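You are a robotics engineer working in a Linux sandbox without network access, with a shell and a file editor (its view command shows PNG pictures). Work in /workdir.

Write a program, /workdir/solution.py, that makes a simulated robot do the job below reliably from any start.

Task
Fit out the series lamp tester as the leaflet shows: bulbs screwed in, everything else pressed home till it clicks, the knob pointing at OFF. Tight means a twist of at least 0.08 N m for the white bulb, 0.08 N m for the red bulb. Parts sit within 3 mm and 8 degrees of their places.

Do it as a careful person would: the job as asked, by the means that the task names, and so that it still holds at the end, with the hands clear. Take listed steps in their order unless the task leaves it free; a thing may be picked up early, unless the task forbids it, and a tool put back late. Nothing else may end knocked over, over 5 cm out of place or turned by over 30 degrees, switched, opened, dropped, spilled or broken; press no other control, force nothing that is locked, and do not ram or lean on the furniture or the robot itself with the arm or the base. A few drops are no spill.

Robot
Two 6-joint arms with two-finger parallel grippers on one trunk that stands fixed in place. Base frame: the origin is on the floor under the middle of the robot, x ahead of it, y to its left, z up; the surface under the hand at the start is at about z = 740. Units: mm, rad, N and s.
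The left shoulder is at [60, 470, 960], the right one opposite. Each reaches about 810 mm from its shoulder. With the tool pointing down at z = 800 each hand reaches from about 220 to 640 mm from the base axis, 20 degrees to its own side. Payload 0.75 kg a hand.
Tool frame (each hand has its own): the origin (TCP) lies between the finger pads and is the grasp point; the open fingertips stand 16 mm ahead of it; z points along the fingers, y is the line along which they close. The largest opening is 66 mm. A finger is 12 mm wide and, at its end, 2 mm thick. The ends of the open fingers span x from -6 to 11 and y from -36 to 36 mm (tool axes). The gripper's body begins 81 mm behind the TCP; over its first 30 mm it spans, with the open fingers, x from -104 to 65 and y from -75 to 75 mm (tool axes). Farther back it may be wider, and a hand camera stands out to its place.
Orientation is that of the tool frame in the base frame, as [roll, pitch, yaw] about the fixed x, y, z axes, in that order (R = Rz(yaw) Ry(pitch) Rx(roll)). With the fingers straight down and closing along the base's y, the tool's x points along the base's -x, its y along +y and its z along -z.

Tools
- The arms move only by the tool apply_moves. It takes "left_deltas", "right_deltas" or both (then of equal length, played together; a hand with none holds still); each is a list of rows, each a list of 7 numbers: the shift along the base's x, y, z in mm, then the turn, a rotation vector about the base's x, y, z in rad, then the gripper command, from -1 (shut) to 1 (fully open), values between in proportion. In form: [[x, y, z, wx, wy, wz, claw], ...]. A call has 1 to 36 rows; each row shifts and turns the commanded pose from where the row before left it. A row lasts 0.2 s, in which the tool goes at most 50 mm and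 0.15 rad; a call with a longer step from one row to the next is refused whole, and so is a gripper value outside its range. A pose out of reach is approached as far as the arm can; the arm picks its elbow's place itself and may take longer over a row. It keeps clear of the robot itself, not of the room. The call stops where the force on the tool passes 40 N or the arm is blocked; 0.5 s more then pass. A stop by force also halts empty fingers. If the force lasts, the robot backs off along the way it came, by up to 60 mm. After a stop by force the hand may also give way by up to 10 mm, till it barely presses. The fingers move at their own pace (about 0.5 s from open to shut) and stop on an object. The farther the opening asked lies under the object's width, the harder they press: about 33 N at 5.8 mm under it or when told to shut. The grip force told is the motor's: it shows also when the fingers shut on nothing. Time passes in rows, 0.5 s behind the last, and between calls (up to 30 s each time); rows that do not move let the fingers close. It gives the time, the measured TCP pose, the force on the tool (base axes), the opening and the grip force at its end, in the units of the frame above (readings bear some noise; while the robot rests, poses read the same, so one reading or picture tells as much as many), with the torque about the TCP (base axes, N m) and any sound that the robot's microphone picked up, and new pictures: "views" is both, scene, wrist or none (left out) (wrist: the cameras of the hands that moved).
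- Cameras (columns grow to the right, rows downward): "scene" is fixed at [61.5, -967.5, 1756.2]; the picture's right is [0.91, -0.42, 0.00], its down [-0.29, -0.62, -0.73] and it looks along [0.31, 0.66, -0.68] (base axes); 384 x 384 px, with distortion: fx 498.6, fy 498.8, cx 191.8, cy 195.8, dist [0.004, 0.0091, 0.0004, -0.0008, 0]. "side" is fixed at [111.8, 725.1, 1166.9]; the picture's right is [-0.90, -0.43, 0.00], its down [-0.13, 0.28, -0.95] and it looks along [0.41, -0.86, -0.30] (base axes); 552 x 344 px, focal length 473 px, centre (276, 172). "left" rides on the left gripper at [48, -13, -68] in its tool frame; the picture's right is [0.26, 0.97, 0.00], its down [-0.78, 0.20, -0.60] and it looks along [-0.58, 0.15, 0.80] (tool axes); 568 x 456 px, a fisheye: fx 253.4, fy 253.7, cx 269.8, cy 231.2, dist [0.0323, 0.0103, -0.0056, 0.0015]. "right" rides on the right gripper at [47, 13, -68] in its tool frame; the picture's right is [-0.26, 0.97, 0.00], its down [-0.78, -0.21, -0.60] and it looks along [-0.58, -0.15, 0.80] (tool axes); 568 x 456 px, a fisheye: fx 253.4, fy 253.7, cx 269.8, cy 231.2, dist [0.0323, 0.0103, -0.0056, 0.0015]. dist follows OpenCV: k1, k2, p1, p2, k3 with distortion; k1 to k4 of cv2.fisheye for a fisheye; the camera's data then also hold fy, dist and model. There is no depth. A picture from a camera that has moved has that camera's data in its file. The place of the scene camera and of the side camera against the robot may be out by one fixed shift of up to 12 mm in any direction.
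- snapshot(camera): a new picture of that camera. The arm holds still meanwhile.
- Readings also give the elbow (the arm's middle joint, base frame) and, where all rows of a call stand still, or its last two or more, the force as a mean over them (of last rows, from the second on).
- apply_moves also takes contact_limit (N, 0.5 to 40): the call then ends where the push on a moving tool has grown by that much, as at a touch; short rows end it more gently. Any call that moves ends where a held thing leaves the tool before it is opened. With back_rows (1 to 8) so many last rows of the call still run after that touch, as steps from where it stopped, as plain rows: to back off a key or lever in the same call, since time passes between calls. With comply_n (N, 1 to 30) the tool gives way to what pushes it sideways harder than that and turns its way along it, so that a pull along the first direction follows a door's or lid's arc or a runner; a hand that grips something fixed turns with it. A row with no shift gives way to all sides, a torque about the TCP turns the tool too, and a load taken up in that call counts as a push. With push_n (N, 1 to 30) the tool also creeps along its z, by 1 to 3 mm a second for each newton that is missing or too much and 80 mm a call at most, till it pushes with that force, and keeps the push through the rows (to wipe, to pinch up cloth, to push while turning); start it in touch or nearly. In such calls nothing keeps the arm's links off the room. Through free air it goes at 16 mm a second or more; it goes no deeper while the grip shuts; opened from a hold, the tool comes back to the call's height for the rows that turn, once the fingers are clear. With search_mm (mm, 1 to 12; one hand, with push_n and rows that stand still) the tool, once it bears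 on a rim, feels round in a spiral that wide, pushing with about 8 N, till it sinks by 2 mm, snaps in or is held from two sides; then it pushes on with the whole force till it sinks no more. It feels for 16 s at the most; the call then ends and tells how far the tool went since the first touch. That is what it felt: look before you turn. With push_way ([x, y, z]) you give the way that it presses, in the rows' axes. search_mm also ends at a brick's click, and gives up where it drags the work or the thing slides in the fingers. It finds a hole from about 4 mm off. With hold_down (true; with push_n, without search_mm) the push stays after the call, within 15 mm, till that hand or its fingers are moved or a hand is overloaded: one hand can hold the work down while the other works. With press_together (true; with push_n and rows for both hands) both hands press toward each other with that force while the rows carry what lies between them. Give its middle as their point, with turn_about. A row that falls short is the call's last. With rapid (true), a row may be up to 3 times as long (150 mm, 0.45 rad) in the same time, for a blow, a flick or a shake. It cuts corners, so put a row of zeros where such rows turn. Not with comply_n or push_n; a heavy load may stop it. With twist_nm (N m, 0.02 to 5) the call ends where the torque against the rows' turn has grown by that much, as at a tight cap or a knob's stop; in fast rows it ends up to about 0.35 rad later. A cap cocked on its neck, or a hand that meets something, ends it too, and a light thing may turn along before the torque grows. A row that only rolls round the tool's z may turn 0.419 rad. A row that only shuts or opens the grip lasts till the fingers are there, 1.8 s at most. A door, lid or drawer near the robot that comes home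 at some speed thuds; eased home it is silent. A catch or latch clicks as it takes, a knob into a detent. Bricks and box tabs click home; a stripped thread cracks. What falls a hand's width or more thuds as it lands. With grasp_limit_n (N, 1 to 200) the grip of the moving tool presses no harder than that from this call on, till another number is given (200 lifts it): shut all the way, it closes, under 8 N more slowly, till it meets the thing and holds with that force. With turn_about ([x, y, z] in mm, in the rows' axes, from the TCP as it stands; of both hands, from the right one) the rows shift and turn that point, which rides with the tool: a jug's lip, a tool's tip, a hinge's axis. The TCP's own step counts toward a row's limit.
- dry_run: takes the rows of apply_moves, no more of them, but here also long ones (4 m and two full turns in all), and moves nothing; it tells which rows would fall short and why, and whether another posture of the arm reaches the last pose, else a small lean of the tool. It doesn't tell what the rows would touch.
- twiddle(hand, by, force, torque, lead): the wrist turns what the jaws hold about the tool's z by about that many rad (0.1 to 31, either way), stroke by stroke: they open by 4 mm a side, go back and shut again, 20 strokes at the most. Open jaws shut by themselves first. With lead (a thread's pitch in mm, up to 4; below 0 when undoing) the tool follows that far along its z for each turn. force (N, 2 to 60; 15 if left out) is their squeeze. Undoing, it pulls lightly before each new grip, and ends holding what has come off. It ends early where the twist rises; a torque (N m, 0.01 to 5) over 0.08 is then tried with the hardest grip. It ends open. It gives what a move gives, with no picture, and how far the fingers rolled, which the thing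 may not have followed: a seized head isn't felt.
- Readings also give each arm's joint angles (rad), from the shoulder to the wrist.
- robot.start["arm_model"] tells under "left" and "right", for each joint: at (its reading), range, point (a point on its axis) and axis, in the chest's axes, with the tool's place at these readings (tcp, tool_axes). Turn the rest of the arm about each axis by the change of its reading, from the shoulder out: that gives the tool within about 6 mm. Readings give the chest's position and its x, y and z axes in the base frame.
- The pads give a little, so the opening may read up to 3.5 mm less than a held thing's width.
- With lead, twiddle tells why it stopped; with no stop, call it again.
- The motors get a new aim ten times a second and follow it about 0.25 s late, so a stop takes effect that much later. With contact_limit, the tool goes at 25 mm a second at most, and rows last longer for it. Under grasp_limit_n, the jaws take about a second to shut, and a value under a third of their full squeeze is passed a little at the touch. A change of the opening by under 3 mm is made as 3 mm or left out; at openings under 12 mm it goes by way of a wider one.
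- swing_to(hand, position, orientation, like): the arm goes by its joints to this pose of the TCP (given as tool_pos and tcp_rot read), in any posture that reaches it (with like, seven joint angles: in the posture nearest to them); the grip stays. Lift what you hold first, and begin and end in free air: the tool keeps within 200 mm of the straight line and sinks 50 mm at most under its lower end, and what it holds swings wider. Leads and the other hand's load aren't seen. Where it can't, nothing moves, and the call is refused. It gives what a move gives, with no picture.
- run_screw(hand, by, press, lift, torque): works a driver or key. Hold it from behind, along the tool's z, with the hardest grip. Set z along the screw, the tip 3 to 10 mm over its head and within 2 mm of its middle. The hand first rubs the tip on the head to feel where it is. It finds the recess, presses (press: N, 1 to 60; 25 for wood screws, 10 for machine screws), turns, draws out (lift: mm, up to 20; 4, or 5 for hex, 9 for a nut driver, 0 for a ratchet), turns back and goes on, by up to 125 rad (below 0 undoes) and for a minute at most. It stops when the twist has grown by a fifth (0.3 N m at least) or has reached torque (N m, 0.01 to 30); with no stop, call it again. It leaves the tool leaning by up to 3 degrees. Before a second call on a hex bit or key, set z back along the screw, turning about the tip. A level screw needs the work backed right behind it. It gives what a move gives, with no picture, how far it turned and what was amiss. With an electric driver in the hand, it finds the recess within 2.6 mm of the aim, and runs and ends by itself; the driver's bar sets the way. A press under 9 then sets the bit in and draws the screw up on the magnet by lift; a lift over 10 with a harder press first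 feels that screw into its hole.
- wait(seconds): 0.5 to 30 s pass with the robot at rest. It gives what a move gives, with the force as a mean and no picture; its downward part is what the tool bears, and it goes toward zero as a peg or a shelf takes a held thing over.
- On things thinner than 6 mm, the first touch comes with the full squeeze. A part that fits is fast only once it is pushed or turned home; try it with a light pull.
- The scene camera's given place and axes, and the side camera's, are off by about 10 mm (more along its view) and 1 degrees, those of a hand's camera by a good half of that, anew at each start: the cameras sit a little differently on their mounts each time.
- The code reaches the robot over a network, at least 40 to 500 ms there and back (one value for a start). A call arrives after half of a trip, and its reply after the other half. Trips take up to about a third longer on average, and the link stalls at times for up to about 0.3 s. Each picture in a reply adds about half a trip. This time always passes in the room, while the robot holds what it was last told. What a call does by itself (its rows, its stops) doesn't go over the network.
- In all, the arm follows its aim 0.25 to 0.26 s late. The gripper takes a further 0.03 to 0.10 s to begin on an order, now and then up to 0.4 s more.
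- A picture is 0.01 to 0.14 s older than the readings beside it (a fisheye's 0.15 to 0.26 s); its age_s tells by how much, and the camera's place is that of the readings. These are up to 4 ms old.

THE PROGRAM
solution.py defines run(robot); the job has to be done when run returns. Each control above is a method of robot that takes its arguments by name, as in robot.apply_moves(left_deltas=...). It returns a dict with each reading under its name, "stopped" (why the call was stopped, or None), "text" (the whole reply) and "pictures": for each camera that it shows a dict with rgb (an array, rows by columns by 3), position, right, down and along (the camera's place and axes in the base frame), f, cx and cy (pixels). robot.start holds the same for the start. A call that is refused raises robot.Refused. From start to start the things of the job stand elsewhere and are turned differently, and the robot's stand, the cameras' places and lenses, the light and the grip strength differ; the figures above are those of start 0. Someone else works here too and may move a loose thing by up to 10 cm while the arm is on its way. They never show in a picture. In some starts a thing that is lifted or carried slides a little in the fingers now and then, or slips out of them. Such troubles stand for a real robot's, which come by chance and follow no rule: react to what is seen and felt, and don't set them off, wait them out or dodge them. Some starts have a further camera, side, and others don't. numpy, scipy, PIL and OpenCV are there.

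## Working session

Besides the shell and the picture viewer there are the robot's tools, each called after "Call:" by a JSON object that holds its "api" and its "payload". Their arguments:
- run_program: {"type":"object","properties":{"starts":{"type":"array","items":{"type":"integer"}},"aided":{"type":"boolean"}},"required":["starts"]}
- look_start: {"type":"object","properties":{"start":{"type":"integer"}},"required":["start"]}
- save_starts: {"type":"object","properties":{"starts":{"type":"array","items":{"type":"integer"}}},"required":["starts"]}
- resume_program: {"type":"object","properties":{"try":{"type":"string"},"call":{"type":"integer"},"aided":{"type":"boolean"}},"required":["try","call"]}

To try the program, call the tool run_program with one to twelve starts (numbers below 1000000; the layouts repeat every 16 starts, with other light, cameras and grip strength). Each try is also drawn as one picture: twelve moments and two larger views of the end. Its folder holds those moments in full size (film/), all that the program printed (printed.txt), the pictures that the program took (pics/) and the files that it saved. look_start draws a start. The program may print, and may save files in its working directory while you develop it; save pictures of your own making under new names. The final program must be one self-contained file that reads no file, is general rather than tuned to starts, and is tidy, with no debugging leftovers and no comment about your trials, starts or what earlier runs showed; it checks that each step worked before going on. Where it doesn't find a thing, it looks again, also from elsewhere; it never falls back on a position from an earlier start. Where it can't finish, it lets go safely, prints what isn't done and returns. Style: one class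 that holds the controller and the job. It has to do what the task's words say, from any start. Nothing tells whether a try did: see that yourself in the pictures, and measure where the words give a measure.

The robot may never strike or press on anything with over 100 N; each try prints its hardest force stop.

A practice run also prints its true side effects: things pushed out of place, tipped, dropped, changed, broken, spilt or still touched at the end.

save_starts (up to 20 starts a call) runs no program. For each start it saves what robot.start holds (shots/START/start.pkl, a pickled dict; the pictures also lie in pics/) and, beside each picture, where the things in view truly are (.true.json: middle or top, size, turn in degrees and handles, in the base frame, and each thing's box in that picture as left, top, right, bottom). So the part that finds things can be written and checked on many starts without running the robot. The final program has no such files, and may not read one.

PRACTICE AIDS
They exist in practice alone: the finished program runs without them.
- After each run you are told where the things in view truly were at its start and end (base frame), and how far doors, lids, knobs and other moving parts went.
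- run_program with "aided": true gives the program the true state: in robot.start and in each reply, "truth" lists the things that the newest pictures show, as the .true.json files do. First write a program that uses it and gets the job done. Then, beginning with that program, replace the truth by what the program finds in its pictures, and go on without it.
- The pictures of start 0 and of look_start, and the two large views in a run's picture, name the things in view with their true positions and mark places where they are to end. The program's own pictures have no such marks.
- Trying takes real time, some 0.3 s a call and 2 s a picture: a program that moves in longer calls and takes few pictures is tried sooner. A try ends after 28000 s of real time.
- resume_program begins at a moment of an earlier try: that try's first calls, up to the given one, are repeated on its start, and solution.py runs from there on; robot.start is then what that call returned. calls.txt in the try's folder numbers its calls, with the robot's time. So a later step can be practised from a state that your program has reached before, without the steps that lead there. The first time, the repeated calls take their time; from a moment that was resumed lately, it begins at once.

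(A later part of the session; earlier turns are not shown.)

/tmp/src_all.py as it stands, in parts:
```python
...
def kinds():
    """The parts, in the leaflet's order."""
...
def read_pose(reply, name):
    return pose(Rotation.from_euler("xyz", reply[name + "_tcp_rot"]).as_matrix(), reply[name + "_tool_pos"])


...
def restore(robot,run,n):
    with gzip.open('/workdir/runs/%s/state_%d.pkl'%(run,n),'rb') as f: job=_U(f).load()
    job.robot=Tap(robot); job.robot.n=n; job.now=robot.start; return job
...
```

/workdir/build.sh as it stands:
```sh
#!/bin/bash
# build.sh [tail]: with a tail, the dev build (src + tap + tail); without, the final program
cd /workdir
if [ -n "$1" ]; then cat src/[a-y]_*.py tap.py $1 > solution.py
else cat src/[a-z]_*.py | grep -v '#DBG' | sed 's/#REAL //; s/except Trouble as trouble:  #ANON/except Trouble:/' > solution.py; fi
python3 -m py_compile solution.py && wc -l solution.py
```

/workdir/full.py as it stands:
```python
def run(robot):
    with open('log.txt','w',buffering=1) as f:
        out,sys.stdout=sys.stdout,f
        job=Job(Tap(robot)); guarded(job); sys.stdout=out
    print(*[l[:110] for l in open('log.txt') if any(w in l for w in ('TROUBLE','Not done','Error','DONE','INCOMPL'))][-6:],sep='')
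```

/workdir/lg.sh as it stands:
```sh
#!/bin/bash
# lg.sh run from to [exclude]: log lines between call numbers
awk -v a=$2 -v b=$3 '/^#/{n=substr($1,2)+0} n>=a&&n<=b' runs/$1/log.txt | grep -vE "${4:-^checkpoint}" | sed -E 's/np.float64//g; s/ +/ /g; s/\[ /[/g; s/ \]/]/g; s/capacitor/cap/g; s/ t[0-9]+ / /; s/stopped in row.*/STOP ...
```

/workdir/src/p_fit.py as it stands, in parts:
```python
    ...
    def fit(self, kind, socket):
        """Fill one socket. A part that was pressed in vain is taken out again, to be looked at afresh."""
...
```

```bash
cd /workdir && cat > exp16.py <<'EOF'
def run(robot):
    with open('log.txt','w',buffering=1) as f:
        out,sys.stdout=sys.stdout,f
        job=restore(robot,'033_start56',282); job.clicked=False
        for arm in job.arms: arm.aim=read_pose(job.now,arm.name)
        link=job.kinds['link']
        for p in job.parts:
            if p.socket is link.sockets[2]: p.socket=None
        try:
            job.fit(link,link.sockets[2])
        except Exception: traceback.print_exc(file=sys.stdout)
        sys.stdout=out
    print(*[l[:110] for l in open('log.txt') if any(w in l for w in ('TROUBLE','Not done','Error','DONE','INCOMPL'))][-6:],sep='')
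EOF
./build.sh exp16.py; sed -n '280,285p' runs/033_start56/calls.txt | cut -c1-150; cat src/g_find.py
```

```text
2486 solution.py
280 591.5 s snapshot
281 595.3 s apply_moves
282 595.4 s snapshot
283 603.1 s apply_moves
284 603.2 s snapshot
285 608.8 s apply_moves


# ---------------------------------------------------------------- finding the parts

def backdrop(tone, behind):
    """How well tones suit what lies behind them: a paint of the bench, or the table (below 0)."""
    bare = np.maximum(density(tone, TABLE), density(tone, MAT))
    return np.where(behind < 0, bare, np.max([density(tone, BOARD), density(tone, WOOD), density(tone, behind)], 0))


def floor_height(x, y):
    """The height of the table, the job board or the tester's plate."""
    return np.where((np.abs(x) < 105) & (np.abs(y) < 165), PLATE, BOARD_TOP * ((np.abs(x) < 125) & (np.abs(y) < 360)))


class Part:
    """A part where it was last seen or left; `socket` is its place once it is fitted."""

    def __init__(self, kind, T):
        self.kind, self.socket, self.inspected = kind, None, False
        self.put(T)

    def put(self, T):
        self.pose, self.middle, self.thing, self.patches = T, T[:3, 3], (self.kind.solid, T), None

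    def overlaps(self, other):
        points = np.r_[self.kind.skin, self.kind.skin / 3]
        return other.kind.solid.distance(apply(inv(other.pose) @ self.pose, points)).min() < -4


class Clues:
    """For a view at half its size: which pixels show a paint that the bench and the table don't account for."""

    def __init__(self, view, bench):
        self.view, self.tone = view, tones(view.image[::2, ::2] / np.float32(64))
        down = -view.rays(view.lens.pixels[::2, ::2])[..., 2]
        self.footprint = np.float32((2 * (view.eye[2] - 20) / view.lens.f[0] / np.maximum(down, 0.05)) ** 2)
        self.blind, self.maps = view.hidden[::2, ::2] | (down < 0.2), {}
        depth, _, _, paint = view.cast([(bench, np.eye(4))], view.lens.pixels[::4, ::4].reshape(-1, 2))
        size = view.hidden[::4, ::4].shape
        self.depth, paint = np.float32(depth.reshape(size).clip(0, 5000)), paint.reshape(size).repeat(2, 0).repeat(2, 1)
        self.ground = np.zeros(paint.shape, np.float32)
        for p in np.unique(paint):
            near = cv2.dilate(np.uint8(paint == p), np.ones((5, 5), np.uint8)) > 0
            self.ground[near] = np.maximum(self.ground[near], (1 + (p >= 0)) * backdrop(self.tone[near], p))
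        plain = np.uint8(((self.ground > 1.5) | (backdrop(self.tone, BOARD) > 1.5) | (paint >= 0)) & ~self.blind)
        patches = cv2.connectedComponents(cv2.morphologyEx(plain, cv2.MORPH_OPEN, np.ones((3, 3), np.uint8)))[1]
        near_bench = np.bincount(patches.ravel(), paint.ravel() >= 0) > 20
        self.plain = np.float32(np.where(patches > 0, (near_bench | (np.bincount(patches.ravel()) > 2500))[patches], -1))

    def of(self, paint):
        """From -1, against the paint, to 1; patches too large for a part count little."""
        if paint not in self.maps:
            own = density(self.tone, paint)
            values = np.float32((own - self.ground - 0.1) / (own + self.ground + 0.1) * ~self.blind)
            patches = cv2.connectedComponents(cv2.erode(np.uint8(values > 0), np.ones((3, 3), np.uint8)))[1]
            large = np.bincount(patches.ravel(), self.footprint.ravel()) > 4500
            large = cv2.dilate(np.uint8(large[patches] & (patches > 0)), np.ones((5, 5), np.uint8)) > 0
            self.maps[paint] = np.minimum(values, np.where(large, np.float32(0.3), np.float32(1)))
        return self.maps[paint]

    def shows(self, P, slack):
        uv = self.view.project(P)
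        return self.view.sees(uv) & (sample(self.depth, uv / 4) > np.linalg.norm(P - self.view.eye, axis=-1) - slack)

    def explain(self, part):
        """Take the pixels of a known part out of the search."""
        hull = cv2.convexHull(np.int32(self.view.project(apply(part.pose, part.kind.skin)) / 2 + 0.5))
        self.blind = cv2.fillConvexPoly(np.uint8(self.blind), hull, 1) > 0
        for values in self.maps.values():
            values[self.blind] = 0


def spots(clues, kind, area, count):
    """The places in an area (x and y ranges) where the views agree on a patch of the kind's paint and size."""
    cell = 4.0
    x, y = np.meshgrid(np.arange(*area[0], cell), np.arange(*area[1], cell), indexing="ij")
    radius, thin = kind.size / cell, -kind.solid.pieces[0].distance(np.zeros(3))
    layers = np.stack([np.stack([x, y, floor_height(x, y) + thin + lift], -1) for lift in (0, 13, 28)]).astype(np.float32)
    total, weight = np.zeros((2,) + layers.shape[:3], np.float32)
    for clue in clues:
        w = clue.shows(layers, 8) * (250 / np.linalg.norm(layers - clue.view.eye, axis=-1)) ** 2
        total += w * sample(clue.of(kind.paint), clue.view.project(layers) / 2)
        weight += w
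    votes = np.maximum(total / (weight + 0.3) + 0.5, 0)
    score = np.subtract(*(ndimage.gaussian_filter(votes, (0, blur * radius, blur * radius)) for blur in (0.3, 1.1)))
    best = score.max(0)
    i, j = np.nonzero((best == ndimage.maximum_filter(best, int(1.3 * radius) | 1)) & (best > 0.12))
    order = np.argsort(-best[i, j])[:count]
    return layers[score.argmax(0)[i, j], i, j][order].astype(float)


def witnesses(clues, point, count):
    """The few views that show a point best, from ways that differ."""
    clues = [clue for clue in clues if clue.shows(point + 8 * np.r_[np.eye(3), -np.eye(3)], 25).sum() >= 5]
    chosen = []
    while clues and len(chosen) < count:
        def cost(clue):
            way = clue.view.eye - point
            apart = min([angle_between(way, other.view.eye - point) for other in chosen] + [0.6])
            return np.linalg.norm(way) / (0.4 + apart)
        chosen.append(min(clues, key=cost))
        clues.remove(chosen[-1])
    return chosen


class Silhouettes:
    """The patches of a kind's paints about a spot, their rims stressed, cut from several views for a pinhole camera that faces the spot."""

    HALF = 80

    def __init__(self, clues, kind, spot):
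        self.kind, self.cuts = kind, []
        a, b = np.meshgrid(*[np.arange(-self.HALF, self.HALF + 1.0)] * 2)
        for clue in clues:
            facing = pose(frame(spot - clue.view.eye, EX), clue.view.eye)
            f = np.linalg.norm(spot - clue.view.eye)
            uv = clue.view.project(apply(facing, np.stack([a, b, np.full_like(a, f)], -1))) / 2
            matrix = np.array([[f, 0, self.HALF], [0, f, self.HALF], [0, 0, 1]]) @ inv(facing)[:3]
            maps = {paint: sample(clue.of(paint), uv) for paint in set(kind.dot_paints)}
            maps = {paint: values - 0.75 * cv2.GaussianBlur(values, (0, 0), 0.2 * kind.size) for paint, values in maps.items()}
            self.cuts.append((clue.view.eye, np.float32(matrix), maps))

    def cover(self, poses):
        """For each pose: the share of the part's silhouettes that shows its paints, less the share that doesn't."""
        kind, poses, total = self.kind, np.float32(poses), 0
        for eye, matrix, maps in self.cuts:
            way = np.einsum("ni,nij->nj", np.float32(unit(eye - poses[:, :3, 3])), poses[:, :3, :3])
            rows = (matrix @ poses).transpose(1, 0, 2).reshape(-1, 4)
            for paint, values in maps.items():
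                own = kind.dot_paints == paint
                u, v, w = (rows @ kind.dots[own].T).reshape(3, len(poses), -1)
                facing = np.maximum(way @ kind.normals[own].T, 0)
                total = total + (cv2.remap(values, u / w, v / w, cv2.INTER_LINEAR) * facing).sum(1)
        return 4 * total / len(self.cuts) / len(kind.dots)

    def search(self, spot, space):
        """For each side that the part may have uppermost: the pose about the spot that covers the patches best."""
        random, sides = np.random.default_rng(1), len(self.kind.rests)
        turns = Rotation.from_rotvec(random.normal(size=(sides * 400, 3)) * 0.2).as_matrix().reshape(sides, 400, 3, 3)
        turns = turns @ rot_z(around(400)) @ self.kind.rests[:, None]
        strays = random.normal(size=(sides, 400, 3)) * (2 + 0.3 * self.kind.size * random.random((sides, 400, 1)) ** 2)
        poses = pose(turns, spot + strays - turns @ self.kind.dots[:, :3].mean(0) * random.random((sides, 400, 1)))
        for count, spread in zip(np.geomspace(12, 1.1, 14).astype(int), np.geomspace(1.0, 0.1, 14)):
            flat = poses.reshape(-1, 4, 4)
            scores = (self.cover(flat) - unrest(self.kind, flat, space)).reshape(poses.shape[:-2])
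            if poses.ndim == 5:
                poses, scores = np.take_along_axis(poses, scores.argmax(2)[..., None, None, None], 2)[:, :, 0], scores.max(2)
            best = np.take_along_axis(poses, np.argsort(-scores, 1)[:, :count, None, None], 1)[:, :, None]
            steps = random.normal(size=(sides, count, 60 // count + 5, 6)) * spread
            steps[..., 0, :], steps[..., 1::3, :3], steps[..., 2::3, 3:] = 0, 0, 0
            turns = Rotation.from_rotvec(0.25 * steps[..., 3:].reshape(-1, 3)).as_matrix().reshape(sides, count, -1, 3, 3)
            poses = pose(turns @ best[..., :3, :3], best[..., :3, 3] + 3.5 * steps[..., :3])
        order = np.argsort(-scores.max(1))
        return best[order, 0, 0], scores.max(1)[order]


def unrest(kind, poses, space):
    """How unlikely these poses are for a part at rest: sunk into something, afloat or askew."""
    gap = space.clearance(poses, kind.dots[::2, :3])
    x, y, z = np.abs(poses[:, 2, :3]).T
    level = np.maximum(z, np.hypot(x, y) if kind.round else np.maximum(x, y))
    return 0.04 * np.maximum(-gap - 1.5, 0) + 0.02 * np.clip(gap - 2.5, 0, 5) + 0.15 * np.arccos(np.minimum(level, 1))


def fine_pose(views, solid, T, others, reaches=(6, 4, 3), prior=weights(5, 0.2), slack=1.0):
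    """Lay a thing's outline on the edges in the views; also gives the share of it that was found."""
    guess = T
    for reach in reaches:
        edges = [view.edges([(solid, T)] + others, reach, 2.0 + reach / 6, slack) for view in views]
        x, _, found = align(edges, T[:3, 3], prior, difference(guess, T), np.geomspace(reach / 2.5, max(reach / 8, 0.6), 6))
        T = nudged(T, x)
    return T, found


def pixels_about(view, middle, reach):
    """The pixels in sight of a square grid that faces the camera."""
    a, b = combinations(*[np.linspace(-reach, reach, 50)] * 2)
    uv = view.project(middle + np.c_[a, b, 0 * a] @ frame(middle - view.eye, EX).T)
    return uv[view.sees(uv)]


def resemblance(views, kind, poses, others, on_table=True):
    """For each pose: how well the part, drawn there, accounts for the pixels that it would cover, from -1 to 1."""
    total, area = np.zeros((2, len(poses)))
    for view in views:
        uv = pixels_about(view, poses[0, :3, 3], kind.size)
        tone = tones(view.colours(uv))
        behind, _, _, paint = view.cast(others, uv)
        ground = backdrop(tone, paint) + 0.1
        for k, T in enumerate(poses):
            depth, _, _, paint = view.cast([(kind.solid, T)], uv)
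            on = (depth < behind + 3) & (paint >= 0)
            own = density(tone[on], paint[on])
            total[k] += ((own - ground[on]) / (own + ground[on]) if on_table else 2 * likeness(tone[on], paint[on], 2.0) - 1).sum()
            area[k] += on.sum()
    return total / (area.mean() + 20)


def marking(view, kind, poses, others):
    """For each pose: how plainly the part's mark shows where it then would (1 and more is plain; below 0 it is missing)."""
    mark, middles = kind.mark, apply(poses, kind.mark.points.mean(0))
    uv = view.project(apply(poses, np.r_[mark.points, mark.beside]))
    seen = view.sees(uv).all(1) & (view.cast(others, view.project(middles))[0] > np.linalg.norm(middles - view.eye, axis=1) - 3)
    facing = (poses[:, :3, :3] @ kind.telling * unit(view.eye - middles)).sum(1)
    on, beside = np.split(tones(view.colours(uv)) @ mark.mix, [len(mark.points)], 1)
    value = np.median(on, 1) - (np.median(beside, 1) if beside.size else 0)
    return seen * np.maximum(facing - 0.15, 0) * (value - mark.least) / mark.plain


def prongs(view, kind, poses, others):
    """The same for the part's pins or blades: by their paint and, except on the lettered plate, by standing out to both sides."""
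    prong, axes = kind.solid.pieces[1], poses[:, :3, :3]
    heights = np.linspace(kind.foot + 1.5, prong.centre[2] + 3, 5)
    P = apply(poses, np.array([[*piece.centre[:2], z] for piece in kind.solid.pieces[1:] for z in heights]))
    across = unit(np.cross(axes[:, None, :, 2], P - view.eye))
    half = (across @ axes @ (prong.skin(4.0) - prong.centre).T).max(-1, keepdims=True)
    steps = np.concatenate([half + 2.3, -half - 2.3, half * np.linspace(-0.8, 0.8, 5)], -1)
    uv, middles = view.project(P[..., None, :] + steps[..., None] * across[..., None, :]), view.project(P)
    _, thing, piece, _ = np.stack([view.cast([(kind.solid, T)] + others, line) for T, line in zip(poses, middles)], 1)
    behind = view.cast(others, middles.reshape(-1, 2))[3].reshape(thing.shape)
    beside, on = np.split(tones(view.colours(uv)), [2], -2)
    contrast = np.linalg.norm((on[..., None, :] - beside[..., None, :, :]) * [1.5, 1.5, 1], axis=-1).min(-1).max(-1)
    own, ground = density(on, prong.paint) + 0.1, density(on, kind.paint) + backdrop(on, behind[..., None])
    plainness = (behind != CREAM) * np.clip((contrast - 0.27) / 0.16, -1, 1) + 0.3 * (half * (own - ground) / (own + ground)).mean(-1)
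    return (plainness * (view.sees(uv).all(-1) & (thing == 0) & (piece > 0))).mean(1)


def twin_scores(views, kind, T, others):
    """For each twin of a pose: how plainly the views show the part lying that way round."""
    return sum((marking if kind.mark else prongs)(view, kind, T @ kind.twins, others) for view in views)


def true_twin(views, kind, T, others):
    """The pose turned the way round that the part lies."""
    if len(kind.twins) == 1:
        return T
    scores = twin_scores(views, kind, T, others)
    return T @ kind.twins[scores.argmax()] if scores.max() > scores[0] + 0.3 else T


def aimed(views, kind, T):
    """The pose of a knob, turned to the run of its pointer's bright line in the views that face it."""
    along, across = np.meshgrid(np.arange(4, 13.1), np.arange(-4, 4.1, 0.25), indexing="ij")
    slopes, trusts = [0.0], [1.0]
    for view in views if kind.turnable else ():
        uv = view.project(apply(T, np.stack([along, across, 0 * along + kind.top], -1)))
        if view.sees(uv).all() and unit(view.eye - T[:3, 3]) @ T[:3, 2] > 0.4:
            light = view.colours(uv).sum(-1)
            bright = np.maximum(light - (light.max(1) + light.min(1))[:, None] / 2, 0) + 1e-6
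            line, (scatter,), *_ = np.polyfit(along[:, 0], (bright * across).sum(1) / bright.sum(1), 1, full=True)
            slopes.append(line[0])
            trusts.append(1 / (0.1 + scatter) ** 2)
    return T @ pose(rot_z(np.average(slopes, weights=trusts)))


def telling_ways(views, kind, T, others):
    """While the views leave in doubt which way round a part lies: the ways from which that would show."""
    if len(kind.twins) == 1:
        return []
    scores = twin_scores(views, kind, T, others)
    rival = np.where(np.trace(kind.twins, axis1=1, axis2=2) < 3.8, scores, -np.inf).argmax()
    ways = (T @ kind.twins[[0, rival]])[:, :3, :3] @ kind.telling
    return [way for way in ways if scores[0] - scores[rival] < 1 and way[2] > -0.7]


def shows_prongs(views, kind, T, others):
    """Whether a part shows its pins or blades, if it has any and they are in the open."""
    sunk = any(np.linalg.norm(T[:3, 3] - place[:3, 3]) < 12 for place in kind.holders + kind.sockets)
    return kind.round or sunk or floor_height(*T[:2, 3]) == PLATE or twin_scores(views, kind, T, others)[0] > 0.4


def size_up(clues, kind, spot, others, space, guesses=(), shakes=0):
    """The pose of a part of this kind near a spot, and how sure it is that there is one.

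    The best poses are shaken up to so many times, to see whether they settle in a better place."""
    clues = witnesses(clues, spot, 4)
    if len(clues) < 2:
        return None, 0.0
    views, random = [clue.view for clue in clues], np.random.default_rng(2)

    def settled(T, reaches, loose=True):
        T, _ = fine_pose(views, kind.solid, T, others, reaches, weights(5, 0.4))
        T, found = fine_pose(views, kind.solid, true_twin(views, kind, T, others), others, (4, 3))
        like = (resemblance(views, kind, T[None], others) - loose * unrest(kind, T[None], space))[0]
        small = max(sample(clue.of(kind.paint), clue.view.project(apply(T, kind.dots[:, :3] / 2)) / 2).max() for clue in clues)
        return T, 2 * found ** 2 * np.sqrt(max(like, 0) * max(small, floor_height(*T[:2, 3]) == PLATE))

    poses, scores = Silhouettes(clues, kind, spot).search(spot, space)
    tries = [settled(T, (5,)) for T in [*poses[scores > max(0.05, scores[0] - 0.15)][:4], *guesses]]
    tries += [settled(T, (5,), False) for T in kind.holders + kind.sockets if np.linalg.norm(T[:2, 3] - spot[:2]) < 20]
    if not tries:
        return None, 0.0
    for k in range(shakes):
        tries.sort(key=score_of, reverse=True)
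        if not 0 < tries[0][1] < 0.7:
            break
        T = tries[k % 4 // 2 % len(tries)][0] @ random.choice(kind.twins)
        T = nudged(T, np.r_[0, 0, 0, random.normal(size=3) * 5 / kind.size])
        tries.append(settled(pose(rot_z(1.2 * k) @ kind.rests[0], tries[0][0][:3, 3]) if k % 2 else T, (8, 5)))
    T, sure = max(tries, key=score_of)
    return true_twin(views, kind, T, others), sure


def find_parts(clues, wanted, area, others, space):
    """The parts of the `wanted` kinds (a list, with repeats) that the views surely show in an area, and the doubtful ones."""
    parts, doubtful, wanted = [], [], list(wanted)
    for paint in (GREEN, BLUE, YELLOW, RED, ORANGE, CHINA, BAKELITE):
        sightings = []
        for kind in {kind.name: kind for kind in wanted if kind.paint == paint}.values():
            for rank, spot in enumerate(spots(clues, kind, area, 6 + 2 * wanted.count(kind))):
                T, sure = size_up(clues, kind, spot, others, space)
                sightings.append((Part(kind, at(*spot) if T is None else T), sure + 0.05 / (2 + rank)))
        for part, sure in sorted(sightings, key=score_of, reverse=True):
            if part.kind not in wanted or any(part.overlaps(other) for other in parts):
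                continue
            if sure < 0.2:
                doubtful.append((part, sure))
                continue
            wanted.remove(part.kind)
            parts.append(part)
            for clue in clues:
                clue.explain(part)
    return parts, [part for part, _ in sorted(doubtful, key=score_of, reverse=True)]


def held_pose(view, kind, tool, holds, others, doubt):
    """The pose of a part between the jaws: near one of the likely `holds`, unless it shows clearly better where it may have slid."""
    axes = np.kron(np.eye(2), tool[:3, :3])

    def settled(T, reaches, doubt):
        prior = axes @ weights(np.array([1, 0.5, 1]) * doubt, np.array([0.015, 0.04, 0.015]) * doubt) @ axes.T
        T, found = fine_pose([view], kind.solid, T, others, reaches, prior, 2.0)
        return T, found * (1 + resemblance([view], kind, T[None], others, False)[0]) / 2

    found = [settled(tool @ hold, reaches, doubt) for hold in holds for reaches in ((8, 4, 3), (20, 10, 5, 3))]
    found = [(T, 1.2 * score + 0.06 - 0.01 * min(k, 3)) for k, (T, score) in enumerate(found)]
    x, z, tilt = combinations(*[np.arange(-10, 10.1, 1.25)] * 2, (-0.05, 0, 0.05))
    slides = np.c_[x, 0 * x, z, 0 * x, tilt, 0 * x] @ axes.T
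    for tilt in np.arange(-4, 5) * 0.15:
        T = tool @ turned_about(holds[0], PADS, tilt * EY)
        edges = view.edges([(kind.solid, T)] + others, 32, 6.0, 2.0)
        votes = agreement(edges.offset, edges.score, slides @ edges.jacobian(T[:3, 3]).T, 3.5)[0].sum(1)
        T, score = settled(nudged(T, slides[(votes * (1 - 0.01 * np.hypot(x, z))).argmax()]), (5, 3), 1.5)
        slip = difference(T, tool @ holds[0])
        unseen = abs(slip[:3] @ unit(T[:3, 3] - view.eye))
        found.append((T, (score > 0.2) * score / (1 + 0.01 * np.linalg.norm(slip[:3]) + 0.03 * unseen + 0.25 * np.linalg.norm(slip[3:]))))
    poses, scores = map(np.array, zip(*found))
    return poses[(scores + 0.5 * resemblance([view], kind, poses, others)).argmax()]
```

Call:
{"api": "resume_program", "payload": {"try": "033_start56", "call": 282, "aided": true}}

```text
start 56: the program ran to its end; ended at 735 s after 67 calls; force stops 0; side effects: none; picture: runs/034_start56/film.png
truly, at the start (base frame, mm): white bulb middle [609.0, 260.0, 769.0], turned -27.0 degrees; red bulb middle [699.0, 239.0, 762.0], turned -65.0 degrees; china fuse carrier middle [573.0, -261.0, 760.0], turned 162.0 degrees; china fuse carrier middle [493.0, -286.0, 760.0], turned -102.0 degrees; yellow test capacitor middle [445.0, 232.0, 761.0], turned 68.0 degrees; blue test capacitor middle [387.0, 202.0, 755.0], turned -178.0 degrees; green test capacitor middle [383.0, 128.0, 757.0], turned 108.0 degrees; black shorting link middle [512.0, -361.0, 755.0], turned 0.0 degrees; black shorting link middle [711.0, -321.0, 746.0], turned -84.0 degrees; black shorting link middle [681.0, -380.0, 755.0], turned 22.0 degrees; regulator knob middle [425.0, -339.0, 755.0], turned -71.0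 degrees; orange neon lens middle [436.0, -268.0, 757.0], turned 91.0 degrees; series lamp tester middle [560.0, -15.0, 782.0], turned -90.0 degrees; tester job board middle [560.0, -15.0, 753.0], turned -90.0 degrees; blue work t-shirt middle [527.0, -512.0, 784.0], its own corners (two of the hem, then the upper outer ends) [[433.0, -520.0, 743.0], [537.0, -494.0, 742.0], [446.0, -637.0, 752.0], [459.0, -453.0, 741.0]], the middle of its top edge [636.0, -544.0, 744.0], 12% lying open
truly, at the end (base frame, mm): white bulb middle [610.0, 261.0, 768.0], turned -23.0 degrees; red bulb middle [697.0, 242.0, 762.0], turned -63.0 degrees; china fuse carrier middle [573.0, -260.0, 760.0], turned 161.0 degrees; china fuse carrier middle [494.0, -286.0, 760.0], turned -103.0 degrees; yellow test capacitor middle [446.0, 233.0, 761.0], turned 68.0 degrees; blue test capacitor middle [387.0, 202.0, 755.0], turned -178.0 degrees; green test capacitor middle [383.0, 128.0, 757.0], turned 108.0 degrees; black shorting link middle [514.0, -59.0, 810.0], turned 91.0 degrees; black shorting link middle [549.0, -59.0, 810.0], turned 90.0 degrees; black shorting link middle [479.0, -59.0, 810.0], turned 90.0 degrees; regulator knob middle [506.0, -132.0, 802.0], turned -90.0 degrees; orange neon lens middle [565.0, -17.0, 801.0], turned 43.0 degrees; series lamp tester middle [561.0, -14.0, 782.0], turned -90.0 degrees; tester job board middle [561.0, -15.0, 753.0], turned -90.0 degrees; tester leaflet middle [818.0, -46.0, 873.0], turned -86.0 degrees; blue work t-shirt middle [527.0, -512.0, 783.0], its own corners (two of the hem, then the upper outer ends) [[433.0, -520.0, 742.0], [537.0, -494.0, 742.0], [446.0, -637.0, 752.0], [459.0, -453.0, 741.0]], the middle of its top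 edge [636.0, -544.0, 744.0], 12% lying open
```

```bash
cd /workdir && ./lg.sh 034_start56 0 999 "^checkpoint|push|rocked" 150
```

```text
#286 inspected [('link', 0.3)] ? (err [0. 0. -15.] tilt 1/180) | F [0.1 0.4 -2.4] 65.9 
#288 inspected [('link', 0.32)] ? (err [0. 0. -1.] tilt 179/180) | F [-6.3 -7.5 -0.7] 65.9 
#290 inspected [('link', 0.27)] (err [0. 0. -1.] tilt 179/180) | F [3.2 4.2 -1.8] 65.9 
#290 plan link 2.47 left [-0.02 -0.7 -0.72] [False, False] | F [3.2 4.2 -1.8] 65.9 
#293 before the grip [-0.21 -0.26 0.13 -0. -0.01 0.] 0.31 0.23 0.36 | F [-4.7 4. 0.9] 26.0 
#297 at the grip [-1.22 0.31 0.66] 0.00 | F [-1.4 1.6 1.6] 26.0 
#298 gap 12.00 13 | F [-2.3 2.4 2.3] 12.0 
#300 in hand [-0.72 -0.27 1.13 -0.02 0. 0.] 0.26 (err [2. 1. -1.] tilt 179/178) | F [0.3 -0.1 -2.7] 11.9 
#302 in hand [-3.48 -0.24 3.66 0. -0.01 0.01] 0.35 (err [-0. -1. -4.] tilt 91/91) | F [3.8 -4.4 -3.3] 11.9 
#304 set down [-190. -75. 16.35] [-0.72 -1.02 -1.62] | F [-0.6 0.4 1.9] 11.9 
#312 inspected [('link', 0.26)] (err [-0. 0. 0.] tilt 90/90) | F [-0.4 0.1 1.2] 65.9 
#314 inspected [('link', 0.21)] (err [-0. 0. 0.] tilt 90/90) | F [-5.2 -8.5 0.] 65.9 
#314 plan link 1.20 right [-0.04 0.49 -0.87] [True] | F [-5.2 -8.5 0.] 65.9 
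#317 before the grip [-0.37 0. -0.29 -0. 0. -0.01] 0.68 0.60 0.43 | F [-0.7 -0.7 1.1] 26.0 
#321 at the grip [0.28 1.45 1.46] 0.01 | F [-0.8 -1.3 2.1] 26.0 
#322 gap 11.80 13 | F [-1.5 -2.1 2.4] 11.8 
#324 in hand [-0.55 -0.12 0.07 0.01 -0.03 0.] 0.44 (err [-0. -0. -1.] tilt 91/89) | F [0.2 0. -3.2] 11.8 
#326 in hand [0.03 0.02 -0.07 0. 0. -0.] 0.56 (err [1. -0. -1.] tilt 0/1) | F [-2.4 -1.3 1.2] 11.8 
#328 in hand [0. -0.03 0.03 -0. -0. 0.] 0.55 (err [1. -0. -0.] tilt 1/1) | F [1.2 0.7 1.4] 11.8 
#329 touch [0.24 -0.3 11.36] | F [-1.9 -2.7 4.7] 11.8 
#333 eased [0.37 0.65 10.54] | F [-1.5 -0.5 0.1] 11.8 
#335 press with right [0.17 0. -0.98] 0.00 10.53 | F [4.3 2.1 -3.3] 28.8 
#340 tip on [0.15 -0.19 2.24] 0.01 lean [-0.38 -0.83 0.] | F [-2.5 -3. 3.] 0.0 
#349 confirm [0.05 0.39 0.81 -0.14 -1.38 0.6] 0.47 0.64 (err [0. 0. -0.] tilt 1/0) | F [-7.8 -3.3 0.3] 65.9 
```

```bash
cd /workdir && ./build.sh full.py
```

```text
2478 solution.py
```

Call:
{"api": "run_program", "payload": {"starts": [64,65,66,67,68,69,70,71], "aided": true}}

```text
start 64: the program ran to its end; ended at 1477 s after 760 calls; force stops 0; side effects: none; picture: runs/035_start64/film.png
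truly, at the start (base frame, mm): white bulb middle [590.0, 219.0, 769.0], turned 25.0 degrees; red bulb middle [674.0, 241.0, 768.0], turned 176.0 degrees; china fuse carrier middle [670.0, -437.0, 757.0], turned -90.0 degrees; china fuse carrier middle [630.0, -365.0, 768.0], turned -90.0 degrees; yellow test capacitor middle [476.0, 185.0, 762.0], turned -76.0 degrees; blue test capacitor middle [415.0, 66.0, 760.0], turned 127.0 degrees; green test capacitor middle [389.0, 131.0, 757.0], turned 4.0 degrees; black shorting link middle [625.0, -310.0, 768.0], turned 12.0 degrees; black shorting link middle [443.0, -431.0, 753.0], turned -1.0 degrees; black shorting link middle [597.0, -407.0, 755.0], turned 175.0 degrees; regulator knob middle [501.0, -359.0, 758.0], turned -144.0 degrees; orange neon lens middle [526.0, -438.0, 748.0], turned 96.0 degrees; series lamp tester middle [560.0, -65.0, 782.0], turned -90.0 degrees; tester job board middle [560.0, -65.0, 753.0], turned -90.0 degrees; blue work t-shirt middle [527.0, -562.0, 784.0], its own corners (two of the hem, then the upper outer ends) [[433.0, -570.0, 743.0], [537.0, -544.0, 742.0], [446.0, -687.0, 752.0], [459.0, -503.0, 741.0]], the middle of its top edge [636.0, -594.0, 744.0], 12% lying open
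truly, at the end (base frame, mm): white bulb middle [612.0, 51.0, 831.0], turned 121.0 degrees; red bulb middle [612.0, -24.0, 831.0], turned -121.0 degrees; china fuse carrier middle [611.0, -179.0, 810.0], turned -90.0 degrees; china fuse carrier middle [611.0, -109.0, 810.0], turned -90.0 degrees; yellow test capacitor middle [515.0, 60.0, 816.0], turned 69.0 degrees; blue test capacitor middle [515.0, 11.0, 815.0], turned 151.0 degrees; green test capacitor middle [515.0, -44.0, 815.0], turned 106.0 degrees; black shorting link middle [548.0, -109.0, 810.0], turned 90.0 degrees; black shorting link middle [478.0, -110.0, 810.0], turned 91.0 degrees; black shorting link middle [513.0, -109.0, 810.0], turned 90.0 degrees; regulator knob middle [506.0, -182.0, 802.0], turned -90.0 degrees; orange neon lens middle [564.0, -67.0, 801.0], turned -128.0 degrees; blue work t-shirt middle [528.0, -560.0, 780.0], its own corners (two of the hem, then the upper outer ends) [[433.0, -570.0, 743.0], [537.0, -544.0, 742.0], [447.0, -688.0, 752.0], [459.0, -503.0, 741.0]], the middle of its top edge [636.0, -594.0, 744.0], 12% lying open
DONE MB 298 cpu 64 t 1477.2

start 65: the program ran to its end; ended at 1730 s after 730 calls; force stops 0; side effects: none; picture: runs/035_start65/film.png
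truly, at the start (base frame, mm): white bulb middle [721.0, 347.0, 760.0], turned -145.0 degrees; red bulb middle [729.0, 464.0, 760.0], turned 144.0 degrees; china fuse carrier middle [588.0, -275.0, 760.0], turned -105.0 degrees; china fuse carrier middle [575.0, -181.0, 760.0], turned 70.0 degrees; yellow test capacitor middle [362.0, 228.0, 752.0], turned 73.0 degrees; blue test capacitor middle [328.0, 353.0, 755.0], turned -57.0 degrees; green test capacitor middle [509.0, 438.0, 766.0], turned 57.0 degrees; black shorting link middle [469.0, -187.0, 755.0], turned -25.0 degrees; black shorting link middle [517.0, -240.0, 755.0], turned -160.0 degrees; black shorting link middle [653.0, -157.0, 746.0], turned 16.0 degrees; regulator knob middle [422.0, -264.0, 758.0], turned -64.0 degrees; orange neon lens middle [420.0, -220.0, 757.0], turned -90.0 degrees; series lamp tester middle [510.0, 85.0, 782.0], turned -90.0 degrees; tester job board middle [510.0, 85.0, 753.0], turned -90.0 degrees
truly, at the end (base frame, mm): white bulb middle [555.0, 205.0, 831.0], turned 176.0 degrees; red bulb middle [557.0, 130.0, 831.0], turned 73.0 degrees; china fuse carrier middle [558.0, 45.0, 810.0], turned 92.0 degrees; china fuse carrier middle [560.0, -25.0, 810.0], turned -88.0 degrees; yellow test capacitor middle [457.0, 212.0, 815.0], turned 62.0 degrees; blue test capacitor middle [459.0, 162.0, 815.0], turned 53.0 degrees; green test capacitor middle [460.0, 107.0, 815.0], turned -16.0 degrees; black shorting link middle [460.0, 42.0, 810.0], turned 92.0 degrees; black shorting link middle [495.0, 43.0, 810.0], turned 92.0 degrees; black shorting link middle [425.0, 41.0, 810.0], turned 92.0 degrees; regulator knob middle [455.0, -31.0, 802.0], turned -88.0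 degrees; orange neon lens middle [510.0, 86.0, 801.0], turned -16.0 degrees; blue work t-shirt middle [477.0, -412.0, 784.0], its own corners (two of the hem, then the upper outer ends) [[383.0, -420.0, 743.0], [487.0, -394.0, 742.0], [396.0, -537.0, 752.0], [409.0, -353.0, 741.0]], the middle of its top edge [586.0, -444.0, 744.0], 12% lying open
DONE MB 285 cpu 77 t 1730.2

start 66: the program ran to its end; ended at 1684 s after 778 calls; force stops 0; side effects: none; picture: runs/035_start66/film.png
truly, at the start (base frame, mm): white bulb middle [681.0, 154.0, 759.0], turned -28.0 degrees; red bulb middle [613.0, 267.0, 768.0], turned -144.0 degrees; china fuse carrier middle [651.0, -351.0, 757.0], turned 0.0 degrees; china fuse carrier middle [542.0, -368.0, 763.0], turned -175.0 degrees; yellow test capacitor middle [328.0, 87.0, 752.0], turned 55.0 degrees; blue test capacitor middle [507.0, 160.0, 764.0], turned -59.0 degrees; green test capacitor middle [290.0, 262.0, 758.0], turned 6.0 degrees; black shorting link middle [606.0, -429.0, 754.0], turned 1.0 degrees; black shorting link middle [358.0, -419.0, 746.0], turned 105.0 degrees; black shorting link middle [370.0, -354.0, 751.0], turned 46.0 degrees; regulator knob middle [440.0, -437.0, 754.0], turned -90.0 degrees; orange neon lens middle [526.0, -454.0, 748.0], turned -150.0 degrees; series lamp tester middle [510.0, -65.0, 782.0], turned -90.0 degrees; tester job board middle [510.0, -65.0, 753.0], turned -90.0 degrees
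truly, at the end (base frame, mm): white bulb middle [558.0, 52.0, 831.0], turned -53.0 degrees; red bulb middle [559.0, -23.0, 831.0], turned 111.0 degrees; china fuse carrier middle [559.0, -178.0, 810.0], turned -89.0 degrees; china fuse carrier middle [559.0, -108.0, 810.0], turned -89.0 degrees; yellow test capacitor middle [460.0, 61.0, 815.0], turned 147.0 degrees; blue test capacitor middle [462.0, 11.0, 815.0], turned 144.0 degrees; green test capacitor middle [463.0, -44.0, 815.0], turned 100.0 degrees; black shorting link middle [427.0, -110.0, 810.0], turned 91.0 degrees; black shorting link middle [497.0, -109.0, 810.0], turned 90.0 degrees; black shorting link middle [462.0, -109.0, 810.0], turned 91.0 degrees; regulator knob middle [455.0, -183.0, 802.0], turned -90.0 degrees; orange neon lens middle [512.0, -67.0, 801.0], turned 87.0 degrees; blue work t-shirt middle [478.0, -562.0, 782.0], its own corners (two of the hem, then the upper outer ends) [[384.0, -570.0, 743.0], [487.0, -544.0, 742.0], [396.0, -687.0, 752.0], [409.0, -503.0, 741.0]], the middle of its top edge [586.0, -593.0, 744.0], 12% lying open
#89 t199 TROUBLE: put down anyhow | F [ 3.1  0.7 -2.6] 17.0  
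#361 t754 TROUBLE the fingers did not close on it | F [-4.  -0.2  0.3] 65.9  
#376 t782 TROUBLE the fingers did not close on it | F [ 3.3  0.  -2.2] 65.9  
DONE MB 297 cpu 79 t 1684.0

start 67: the program ran to its end; ended at 1771 s after 781 calls; force stops 0; side effects: none; picture: runs/035_start67/film.png
truly, at the start (base frame, mm): white bulb middle [585.0, 310.0, 786.0], turned -90.0 degrees; red bulb middle [676.0, 488.0, 760.0], turned -93.0 degrees; china fuse carrier middle [664.0, -146.0, 757.0], turned 18.0 degrees; china fuse carrier middle [516.0, -213.0, 760.0], turned 127.0 degrees; yellow test capacitor middle [324.0, 317.0, 752.0], turned -119.0 degrees; blue test capacitor middle [319.0, 233.0, 755.0], turned -86.0 degrees; green test capacitor middle [535.0, 416.0, 767.0], turned 28.0 degrees; black shorting link middle [581.0, -247.0, 755.0], turned 87.0 degrees; black shorting link middle [650.0, -207.0, 751.0], turned 11.0 degrees; black shorting link middle [387.0, -171.0, 755.0], turned -2.0 degrees; regulator knob middle [407.0, -287.0, 754.0], turned 97.0 degrees; orange neon lens middle [518.0, -312.0, 750.0], turned 116.0 degrees; series lamp tester middle [510.0, 85.0, 782.0], turned -90.0 degrees; tester job board middle [510.0, 85.0, 753.0], turned -90.0 degrees; blue work t-shirt middle [477.0, -412.0, 784.0], its own corners (two of the hem, then the upper outer ends) [[383.0, -420.0, 743.0], [487.0, -394.0, 742.0], [396.0, -537.0, 752.0], [409.0, -353.0, 741.0]], the middle of its top edge [586.0, -444.0, 744.0], 12% lying open
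truly, at the end (base frame, mm): white bulb middle [556.0, 204.0, 831.0], turned 94.0 degrees; red bulb middle [557.0, 129.0, 831.0], turned 168.0 degrees; china fuse carrier middle [560.0, -26.0, 810.0], turned 91.0 degrees; china fuse carrier middle [558.0, 44.0, 810.0], turned 91.0 degrees; yellow test capacitor middle [458.0, 211.0, 815.0], turned 71.0 degrees; blue test capacitor middle [460.0, 161.0, 815.0], turned 77.0 degrees; green test capacitor middle [461.0, 106.0, 815.0], turned 21.0 degrees; black shorting link middle [461.0, 41.0, 810.0], turned 91.0 degrees; black shorting link middle [426.0, 41.0, 810.0], turned 92.0 degrees; black shorting link middle [495.0, 42.0, 810.0], turned 92.0 degrees; regulator knob middle [454.0, -32.0, 802.0], turned -89.0 degrees; orange neon lens middle [510.0, 85.0, 801.0], turned 130.0 degrees; blue work t-shirt middle [477.0, -412.0, 784.0], its own corners (two of the hem, then the upper outer ends) [[383.0, -420.0, 743.0], [487.0, -394.0, 742.0], [396.0, -537.0, 752.0], [409.0, -353.0, 741.0]], the middle of its top edge [586.0, -444.0, 744.0], 12% lying open
DONE MB 286 cpu 103 t 1771.0

start 68: the program ran to its end; ended at 1652 s after 802 calls; force stops 0; side effects: none; picture: runs/035_start68/film.png
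truly, at the start (base frame, mm): white bulb middle [595.0, 302.0, 768.0], turned 135.0 degrees; red bulb middle [590.0, 369.0, 768.0], turned 165.0 degrees; china fuse carrier middle [680.0, -227.0, 760.0], turned 4.0 degrees; china fuse carrier middle [711.0, -288.0, 752.0], turned 16.0 degrees; yellow test capacitor middle [366.0, 241.0, 753.0], turned 18.0 degrees; blue test capacitor middle [492.0, 298.0, 764.0], turned -100.0 degrees; green test capacitor middle [417.0, 385.0, 762.0], turned 130.0 degrees; black shorting link middle [641.0, -272.0, 768.0], turned 65.0 degrees; black shorting link middle [488.0, -344.0, 751.0], turned -98.0 degrees; black shorting link middle [433.0, -268.0, 755.0], turned 141.0 degrees; regulator knob middle [547.0, -315.0, 758.0], turned -109.0 degrees; orange neon lens middle [475.0, -296.0, 757.0], turned -102.0 degrees; series lamp tester middle [560.0, 35.0, 782.0], turned -90.0 degrees; tester job board middle [560.0, 35.0, 753.0], turned -90.0 degrees
truly, at the end (base frame, mm): white bulb middle [608.0, 153.0, 831.0], turned 89.0 degrees; red bulb middle [610.0, 78.0, 831.0], turned 83.0 degrees; china fuse carrier middle [609.0, -7.0, 810.0], turned 91.0 degrees; china fuse carrier middle [611.0, -77.0, 810.0], turned -89.0 degrees; yellow test capacitor middle [511.0, 161.0, 815.0], turned -17.0 degrees; blue test capacitor middle [512.0, 111.0, 815.0], turned -133.0 degrees; green test capacitor middle [513.0, 57.0, 815.0], turned 113.0 degrees; black shorting link middle [547.0, -8.0, 810.0], turned 90.0 degrees; black shorting link middle [477.0, -9.0, 810.0], turned 91.0 degrees; black shorting link middle [512.0, -8.0, 810.0], turned 91.0 degrees; regulator knob middle [505.0, -82.0, 802.0], turned -88.0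 degrees; orange neon lens middle [562.0, 34.0, 801.0], turned -43.0 degrees; blue work t-shirt middle [527.0, -462.0, 783.0], its own corners (two of the hem, then the upper outer ends) [[434.0, -470.0, 743.0], [537.0, -444.0, 742.0], [446.0, -587.0, 752.0], [459.0, -403.0, 741.0]], the middle of its top edge [636.0, -493.0, 744.0], 12% lying open
#268 t525 TROUBLE it doesn't click home | F [-0.4 -0.7 -2.6] 0.0  
DONE MB 297 cpu 87 t 1651.7

start 69: the program ran to its end; ended at 1474 s after 727 calls; force stops 0; side effects: none; picture: runs/035_start69/film.png
truly, at the start (base frame, mm): white bulb middle [585.0, 160.0, 786.0], turned -90.0 degrees; red bulb middle [546.0, 232.0, 769.0], turned 93.0 degrees; china fuse carrier middle [602.0, -425.0, 760.0], turned -110.0 degrees; china fuse carrier middle [395.0, -399.0, 760.0], turned -170.0 degrees; yellow test capacitor middle [344.0, 167.0, 752.0], turned 47.0 degrees; blue test capacitor middle [272.0, 294.0, 755.0], turned -178.0 degrees; green test capacitor middle [344.0, 105.0, 757.0], turned -35.0 degrees; black shorting link middle [561.0, -325.0, 755.0], turned -106.0 degrees; black shorting link middle [377.0, -338.0, 753.0], turned -10.0 degrees; black shorting link middle [472.0, -347.0, 755.0], turned 0.0 degrees; regulator knob middle [450.0, -436.0, 754.0], turned 148.0 degrees; orange neon lens middle [446.0, -379.0, 757.0], turned 147.0 degrees; series lamp tester middle [510.0, -65.0, 782.0], turned -90.0 degrees; tester job board middle [510.0, -65.0, 753.0], turned -90.0 degrees; blue work t-shirt middle [477.0, -562.0, 784.0], its own corners (two of the hem, then the upper outer ends) [[383.0, -570.0, 743.0], [487.0, -544.0, 742.0], [396.0, -687.0, 752.0], [409.0, -503.0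, 741.0]], the middle of its top edge [586.0, -594.0, 744.0], 12% lying open
truly, at the end (base frame, mm): white bulb middle [560.0, 51.0, 831.0], turned -90.0 degrees; red bulb middle [561.0, -24.0, 831.0], turned 75.0 degrees; china fuse carrier middle [560.0, -109.0, 810.0], turned -90.0 degrees; china fuse carrier middle [559.0, -179.0, 810.0], turned -90.0 degrees; yellow test capacitor middle [463.0, 60.0, 815.0], turned 60.0 degrees; blue test capacitor middle [463.0, 10.0, 815.0], turned 124.0 degrees; green test capacitor middle [464.0, -45.0, 815.0], turned 96.0 degrees; black shorting link middle [427.0, -110.0, 810.0], turned 91.0 degrees; black shorting link middle [462.0, -110.0, 810.0], turned 90.0 degrees; black shorting link middle [497.0, -109.0, 810.0], turned 90.0 degrees; regulator knob middle [455.0, -183.0, 802.0], turned -90.0 degrees; orange neon lens middle [513.0, -67.0, 801.0], turned -72.0 degrees; blue work t-shirt middle [477.0, -562.0, 784.0], its own corners (two of the hem, then the upper outer ends) [[383.0, -570.0, 743.0], [487.0, -544.0, 742.0], [396.0, -687.0, 752.0], [409.0, -503.0, 741.0]], the middle of its top edge [586.0, -594.0, 744.0], 12% lying open
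DONE MB 324 cpu 83 t 1473.5

start 70: the program ran to its end; ended at 1563 s after 785 calls; force stops 0; side effects: none; picture: runs/035_start70/film.png
truly, at the start (base frame, mm): white bulb middle [631.0, 248.0, 769.0], turned -173.0 degrees; red bulb middle [688.0, 331.0, 765.0], turned 14.0 degrees; china fuse carrier middle [705.0, -246.0, 752.0], turned 12.0 degrees; china fuse carrier middle [596.0, -351.0, 760.0], turned -124.0 degrees; yellow test capacitor middle [361.0, 129.0, 752.0], turned 46.0 degrees; blue test capacitor middle [384.0, 223.0, 755.0], turned -147.0 degrees; green test capacitor middle [426.0, 374.0, 757.0], turned -15.0 degrees; black shorting link middle [527.0, -274.0, 755.0], turned -124.0 degrees; black shorting link middle [715.0, -341.0, 746.0], turned -104.0 degrees; black shorting link middle [460.0, -368.0, 755.0], turned 113.0 degrees; regulator knob middle [571.0, -279.0, 758.0], turned 86.0 degrees; orange neon lens middle [460.0, -287.0, 757.0], turned 6.0 degrees; dark running coil middle [515.0, -720.0, 774.0], turned 0.0 degrees; dark running coil middle [515.0, -820.0, 774.0], turned 0.0 degrees; bright starting coil middle [515.0, -870.0, 774.0], turned 0.0 degrees; bright starting coil middle [585.0, -720.0, 774.0], turned 0.0 degrees
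truly, at the end (base frame, mm): white bulb middle [607.0, 104.0, 831.0], turned 127.0 degrees; red bulb middle [609.0, 29.0, 831.0], turned 150.0 degrees; china fuse carrier middle [611.0, -126.0, 810.0], turned -89.0 degrees; china fuse carrier middle [609.0, -56.0, 810.0], turned -89.0 degrees; yellow test capacitor middle [509.0, 111.0, 815.0], turned 79.0 degrees; blue test capacitor middle [511.0, 61.0, 815.0], turned 71.0 degrees; green test capacitor middle [512.0, 6.0, 815.0], turned 53.0 degrees; black shorting link middle [512.0, -59.0, 810.0], turned 92.0 degrees; black shorting link middle [477.0, -59.0, 810.0], turned 91.0 degrees; black shorting link middle [547.0, -58.0, 810.0], turned 91.0 degrees; regulator knob middle [506.0, -132.0, 802.0], turned -90.0 degrees; orange neon lens middle [562.0, -15.0, 801.0], turned -115.0 degrees; blue work t-shirt middle [527.0, -512.0, 784.0], its own corners (two of the hem, then the upper outer ends) [[433.0, -520.0, 743.0], [537.0, -494.0, 742.0], [446.0, -637.0, 752.0], [459.0, -453.0, 741.0]], the middle of its top edge [636.0, -544.0, 744.0], 12% lying open
#347 t695 TROUBLE: put down anyhow | F [ 5.3  2.6 -2.9] 54.9  
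#408 t828 TROUBLE it slipped out of the fingers | F [-0.9 -1.3  1.1] 0.0 stopped in row 5 (left hand): the helDONE MB 284 cpu 80 t 1563.4

start 71: the program ran to its end; ended at 1485 s after 747 calls; force stops 0; side effects: none; picture: runs/035_start71/film.png
truly, at the start (base frame, mm): white bulb middle [635.0, 210.0, 786.0], turned -90.0 degrees; red bulb middle [601.0, 313.0, 769.0], turned -100.0 degrees; china fuse carrier middle [617.0, -362.0, 760.0], turned -119.0 degrees; china fuse carrier middle [671.0, -271.0, 760.0], turned 6.0 degrees; yellow test capacitor middle [487.0, 420.0, 753.0], turned 42.0 degrees; blue test capacitor middle [406.0, 137.0, 755.0], turned -165.0 degrees; green test capacitor middle [541.0, 203.0, 766.0], turned -129.0 degrees; black shorting link middle [527.0, -280.0, 755.0], turned 121.0 degrees; black shorting link middle [426.0, -312.0, 750.0], turned -87.0 degrees; black shorting link middle [443.0, -365.0, 755.0], turned 9.0 degrees; regulator knob middle [501.0, -318.0, 758.0], turned -172.0 degrees; orange neon lens middle [696.0, -360.0, 748.0], turned -43.0 degrees; series lamp tester middle [560.0, -15.0, 782.0], turned -90.0 degrees; tester job board middle [560.0, -15.0, 753.0], turned -90.0 degrees; blue work t-shirt middle [527.0, -512.0, 784.0], its own corners (two of the hem, then the upper outer ends) [[433.0, -520.0, 743.0], [537.0, -494.0, 742.0], [446.0, -637.0, 752.0], [459.0, -453.0, 741.0]], the middle of its top edge [636.0, -544.0, 744.0], 12% lying open
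truly, at the end (base frame, mm): white bulb middle [607.0, 104.0, 831.0], turned -89.0 degrees; red bulb middle [608.0, 29.0, 831.0], turned 68.0 degrees; china fuse carrier middle [611.0, -126.0, 810.0], turned -89.0 degrees; china fuse carrier middle [609.0, -56.0, 810.0], turned 91.0 degrees; yellow test capacitor middle [510.0, 112.0, 815.0], turned 94.0 degrees; blue test capacitor middle [511.0, 62.0, 815.0], turned 166.0 degrees; green test capacitor middle [512.0, 7.0, 815.0], turned 168.0 degrees; black shorting link middle [512.0, -58.0, 810.0], turned 89.0 degrees; black shorting link middle [547.0, -57.0, 810.0], turned 92.0 degrees; black shorting link middle [477.0, -59.0, 810.0], turned 91.0 degrees; regulator knob middle [505.0, -131.0, 802.0], turned -89.0 degrees; orange neon lens middle [562.0, -15.0, 801.0], turned 4.0 degrees; blue work t-shirt middle [527.0, -512.0, 784.0], its own corners (two of the hem, then the upper outer ends) [[433.0, -520.0, 743.0], [537.0, -494.0, 742.0], [446.0, -637.0, 752.0], [459.0, -453.0, 741.0]], the middle of its top edge [636.0, -544.0, 744.0], 12% lying open
DONE MB 285 cpu 71 t 1485.3
```

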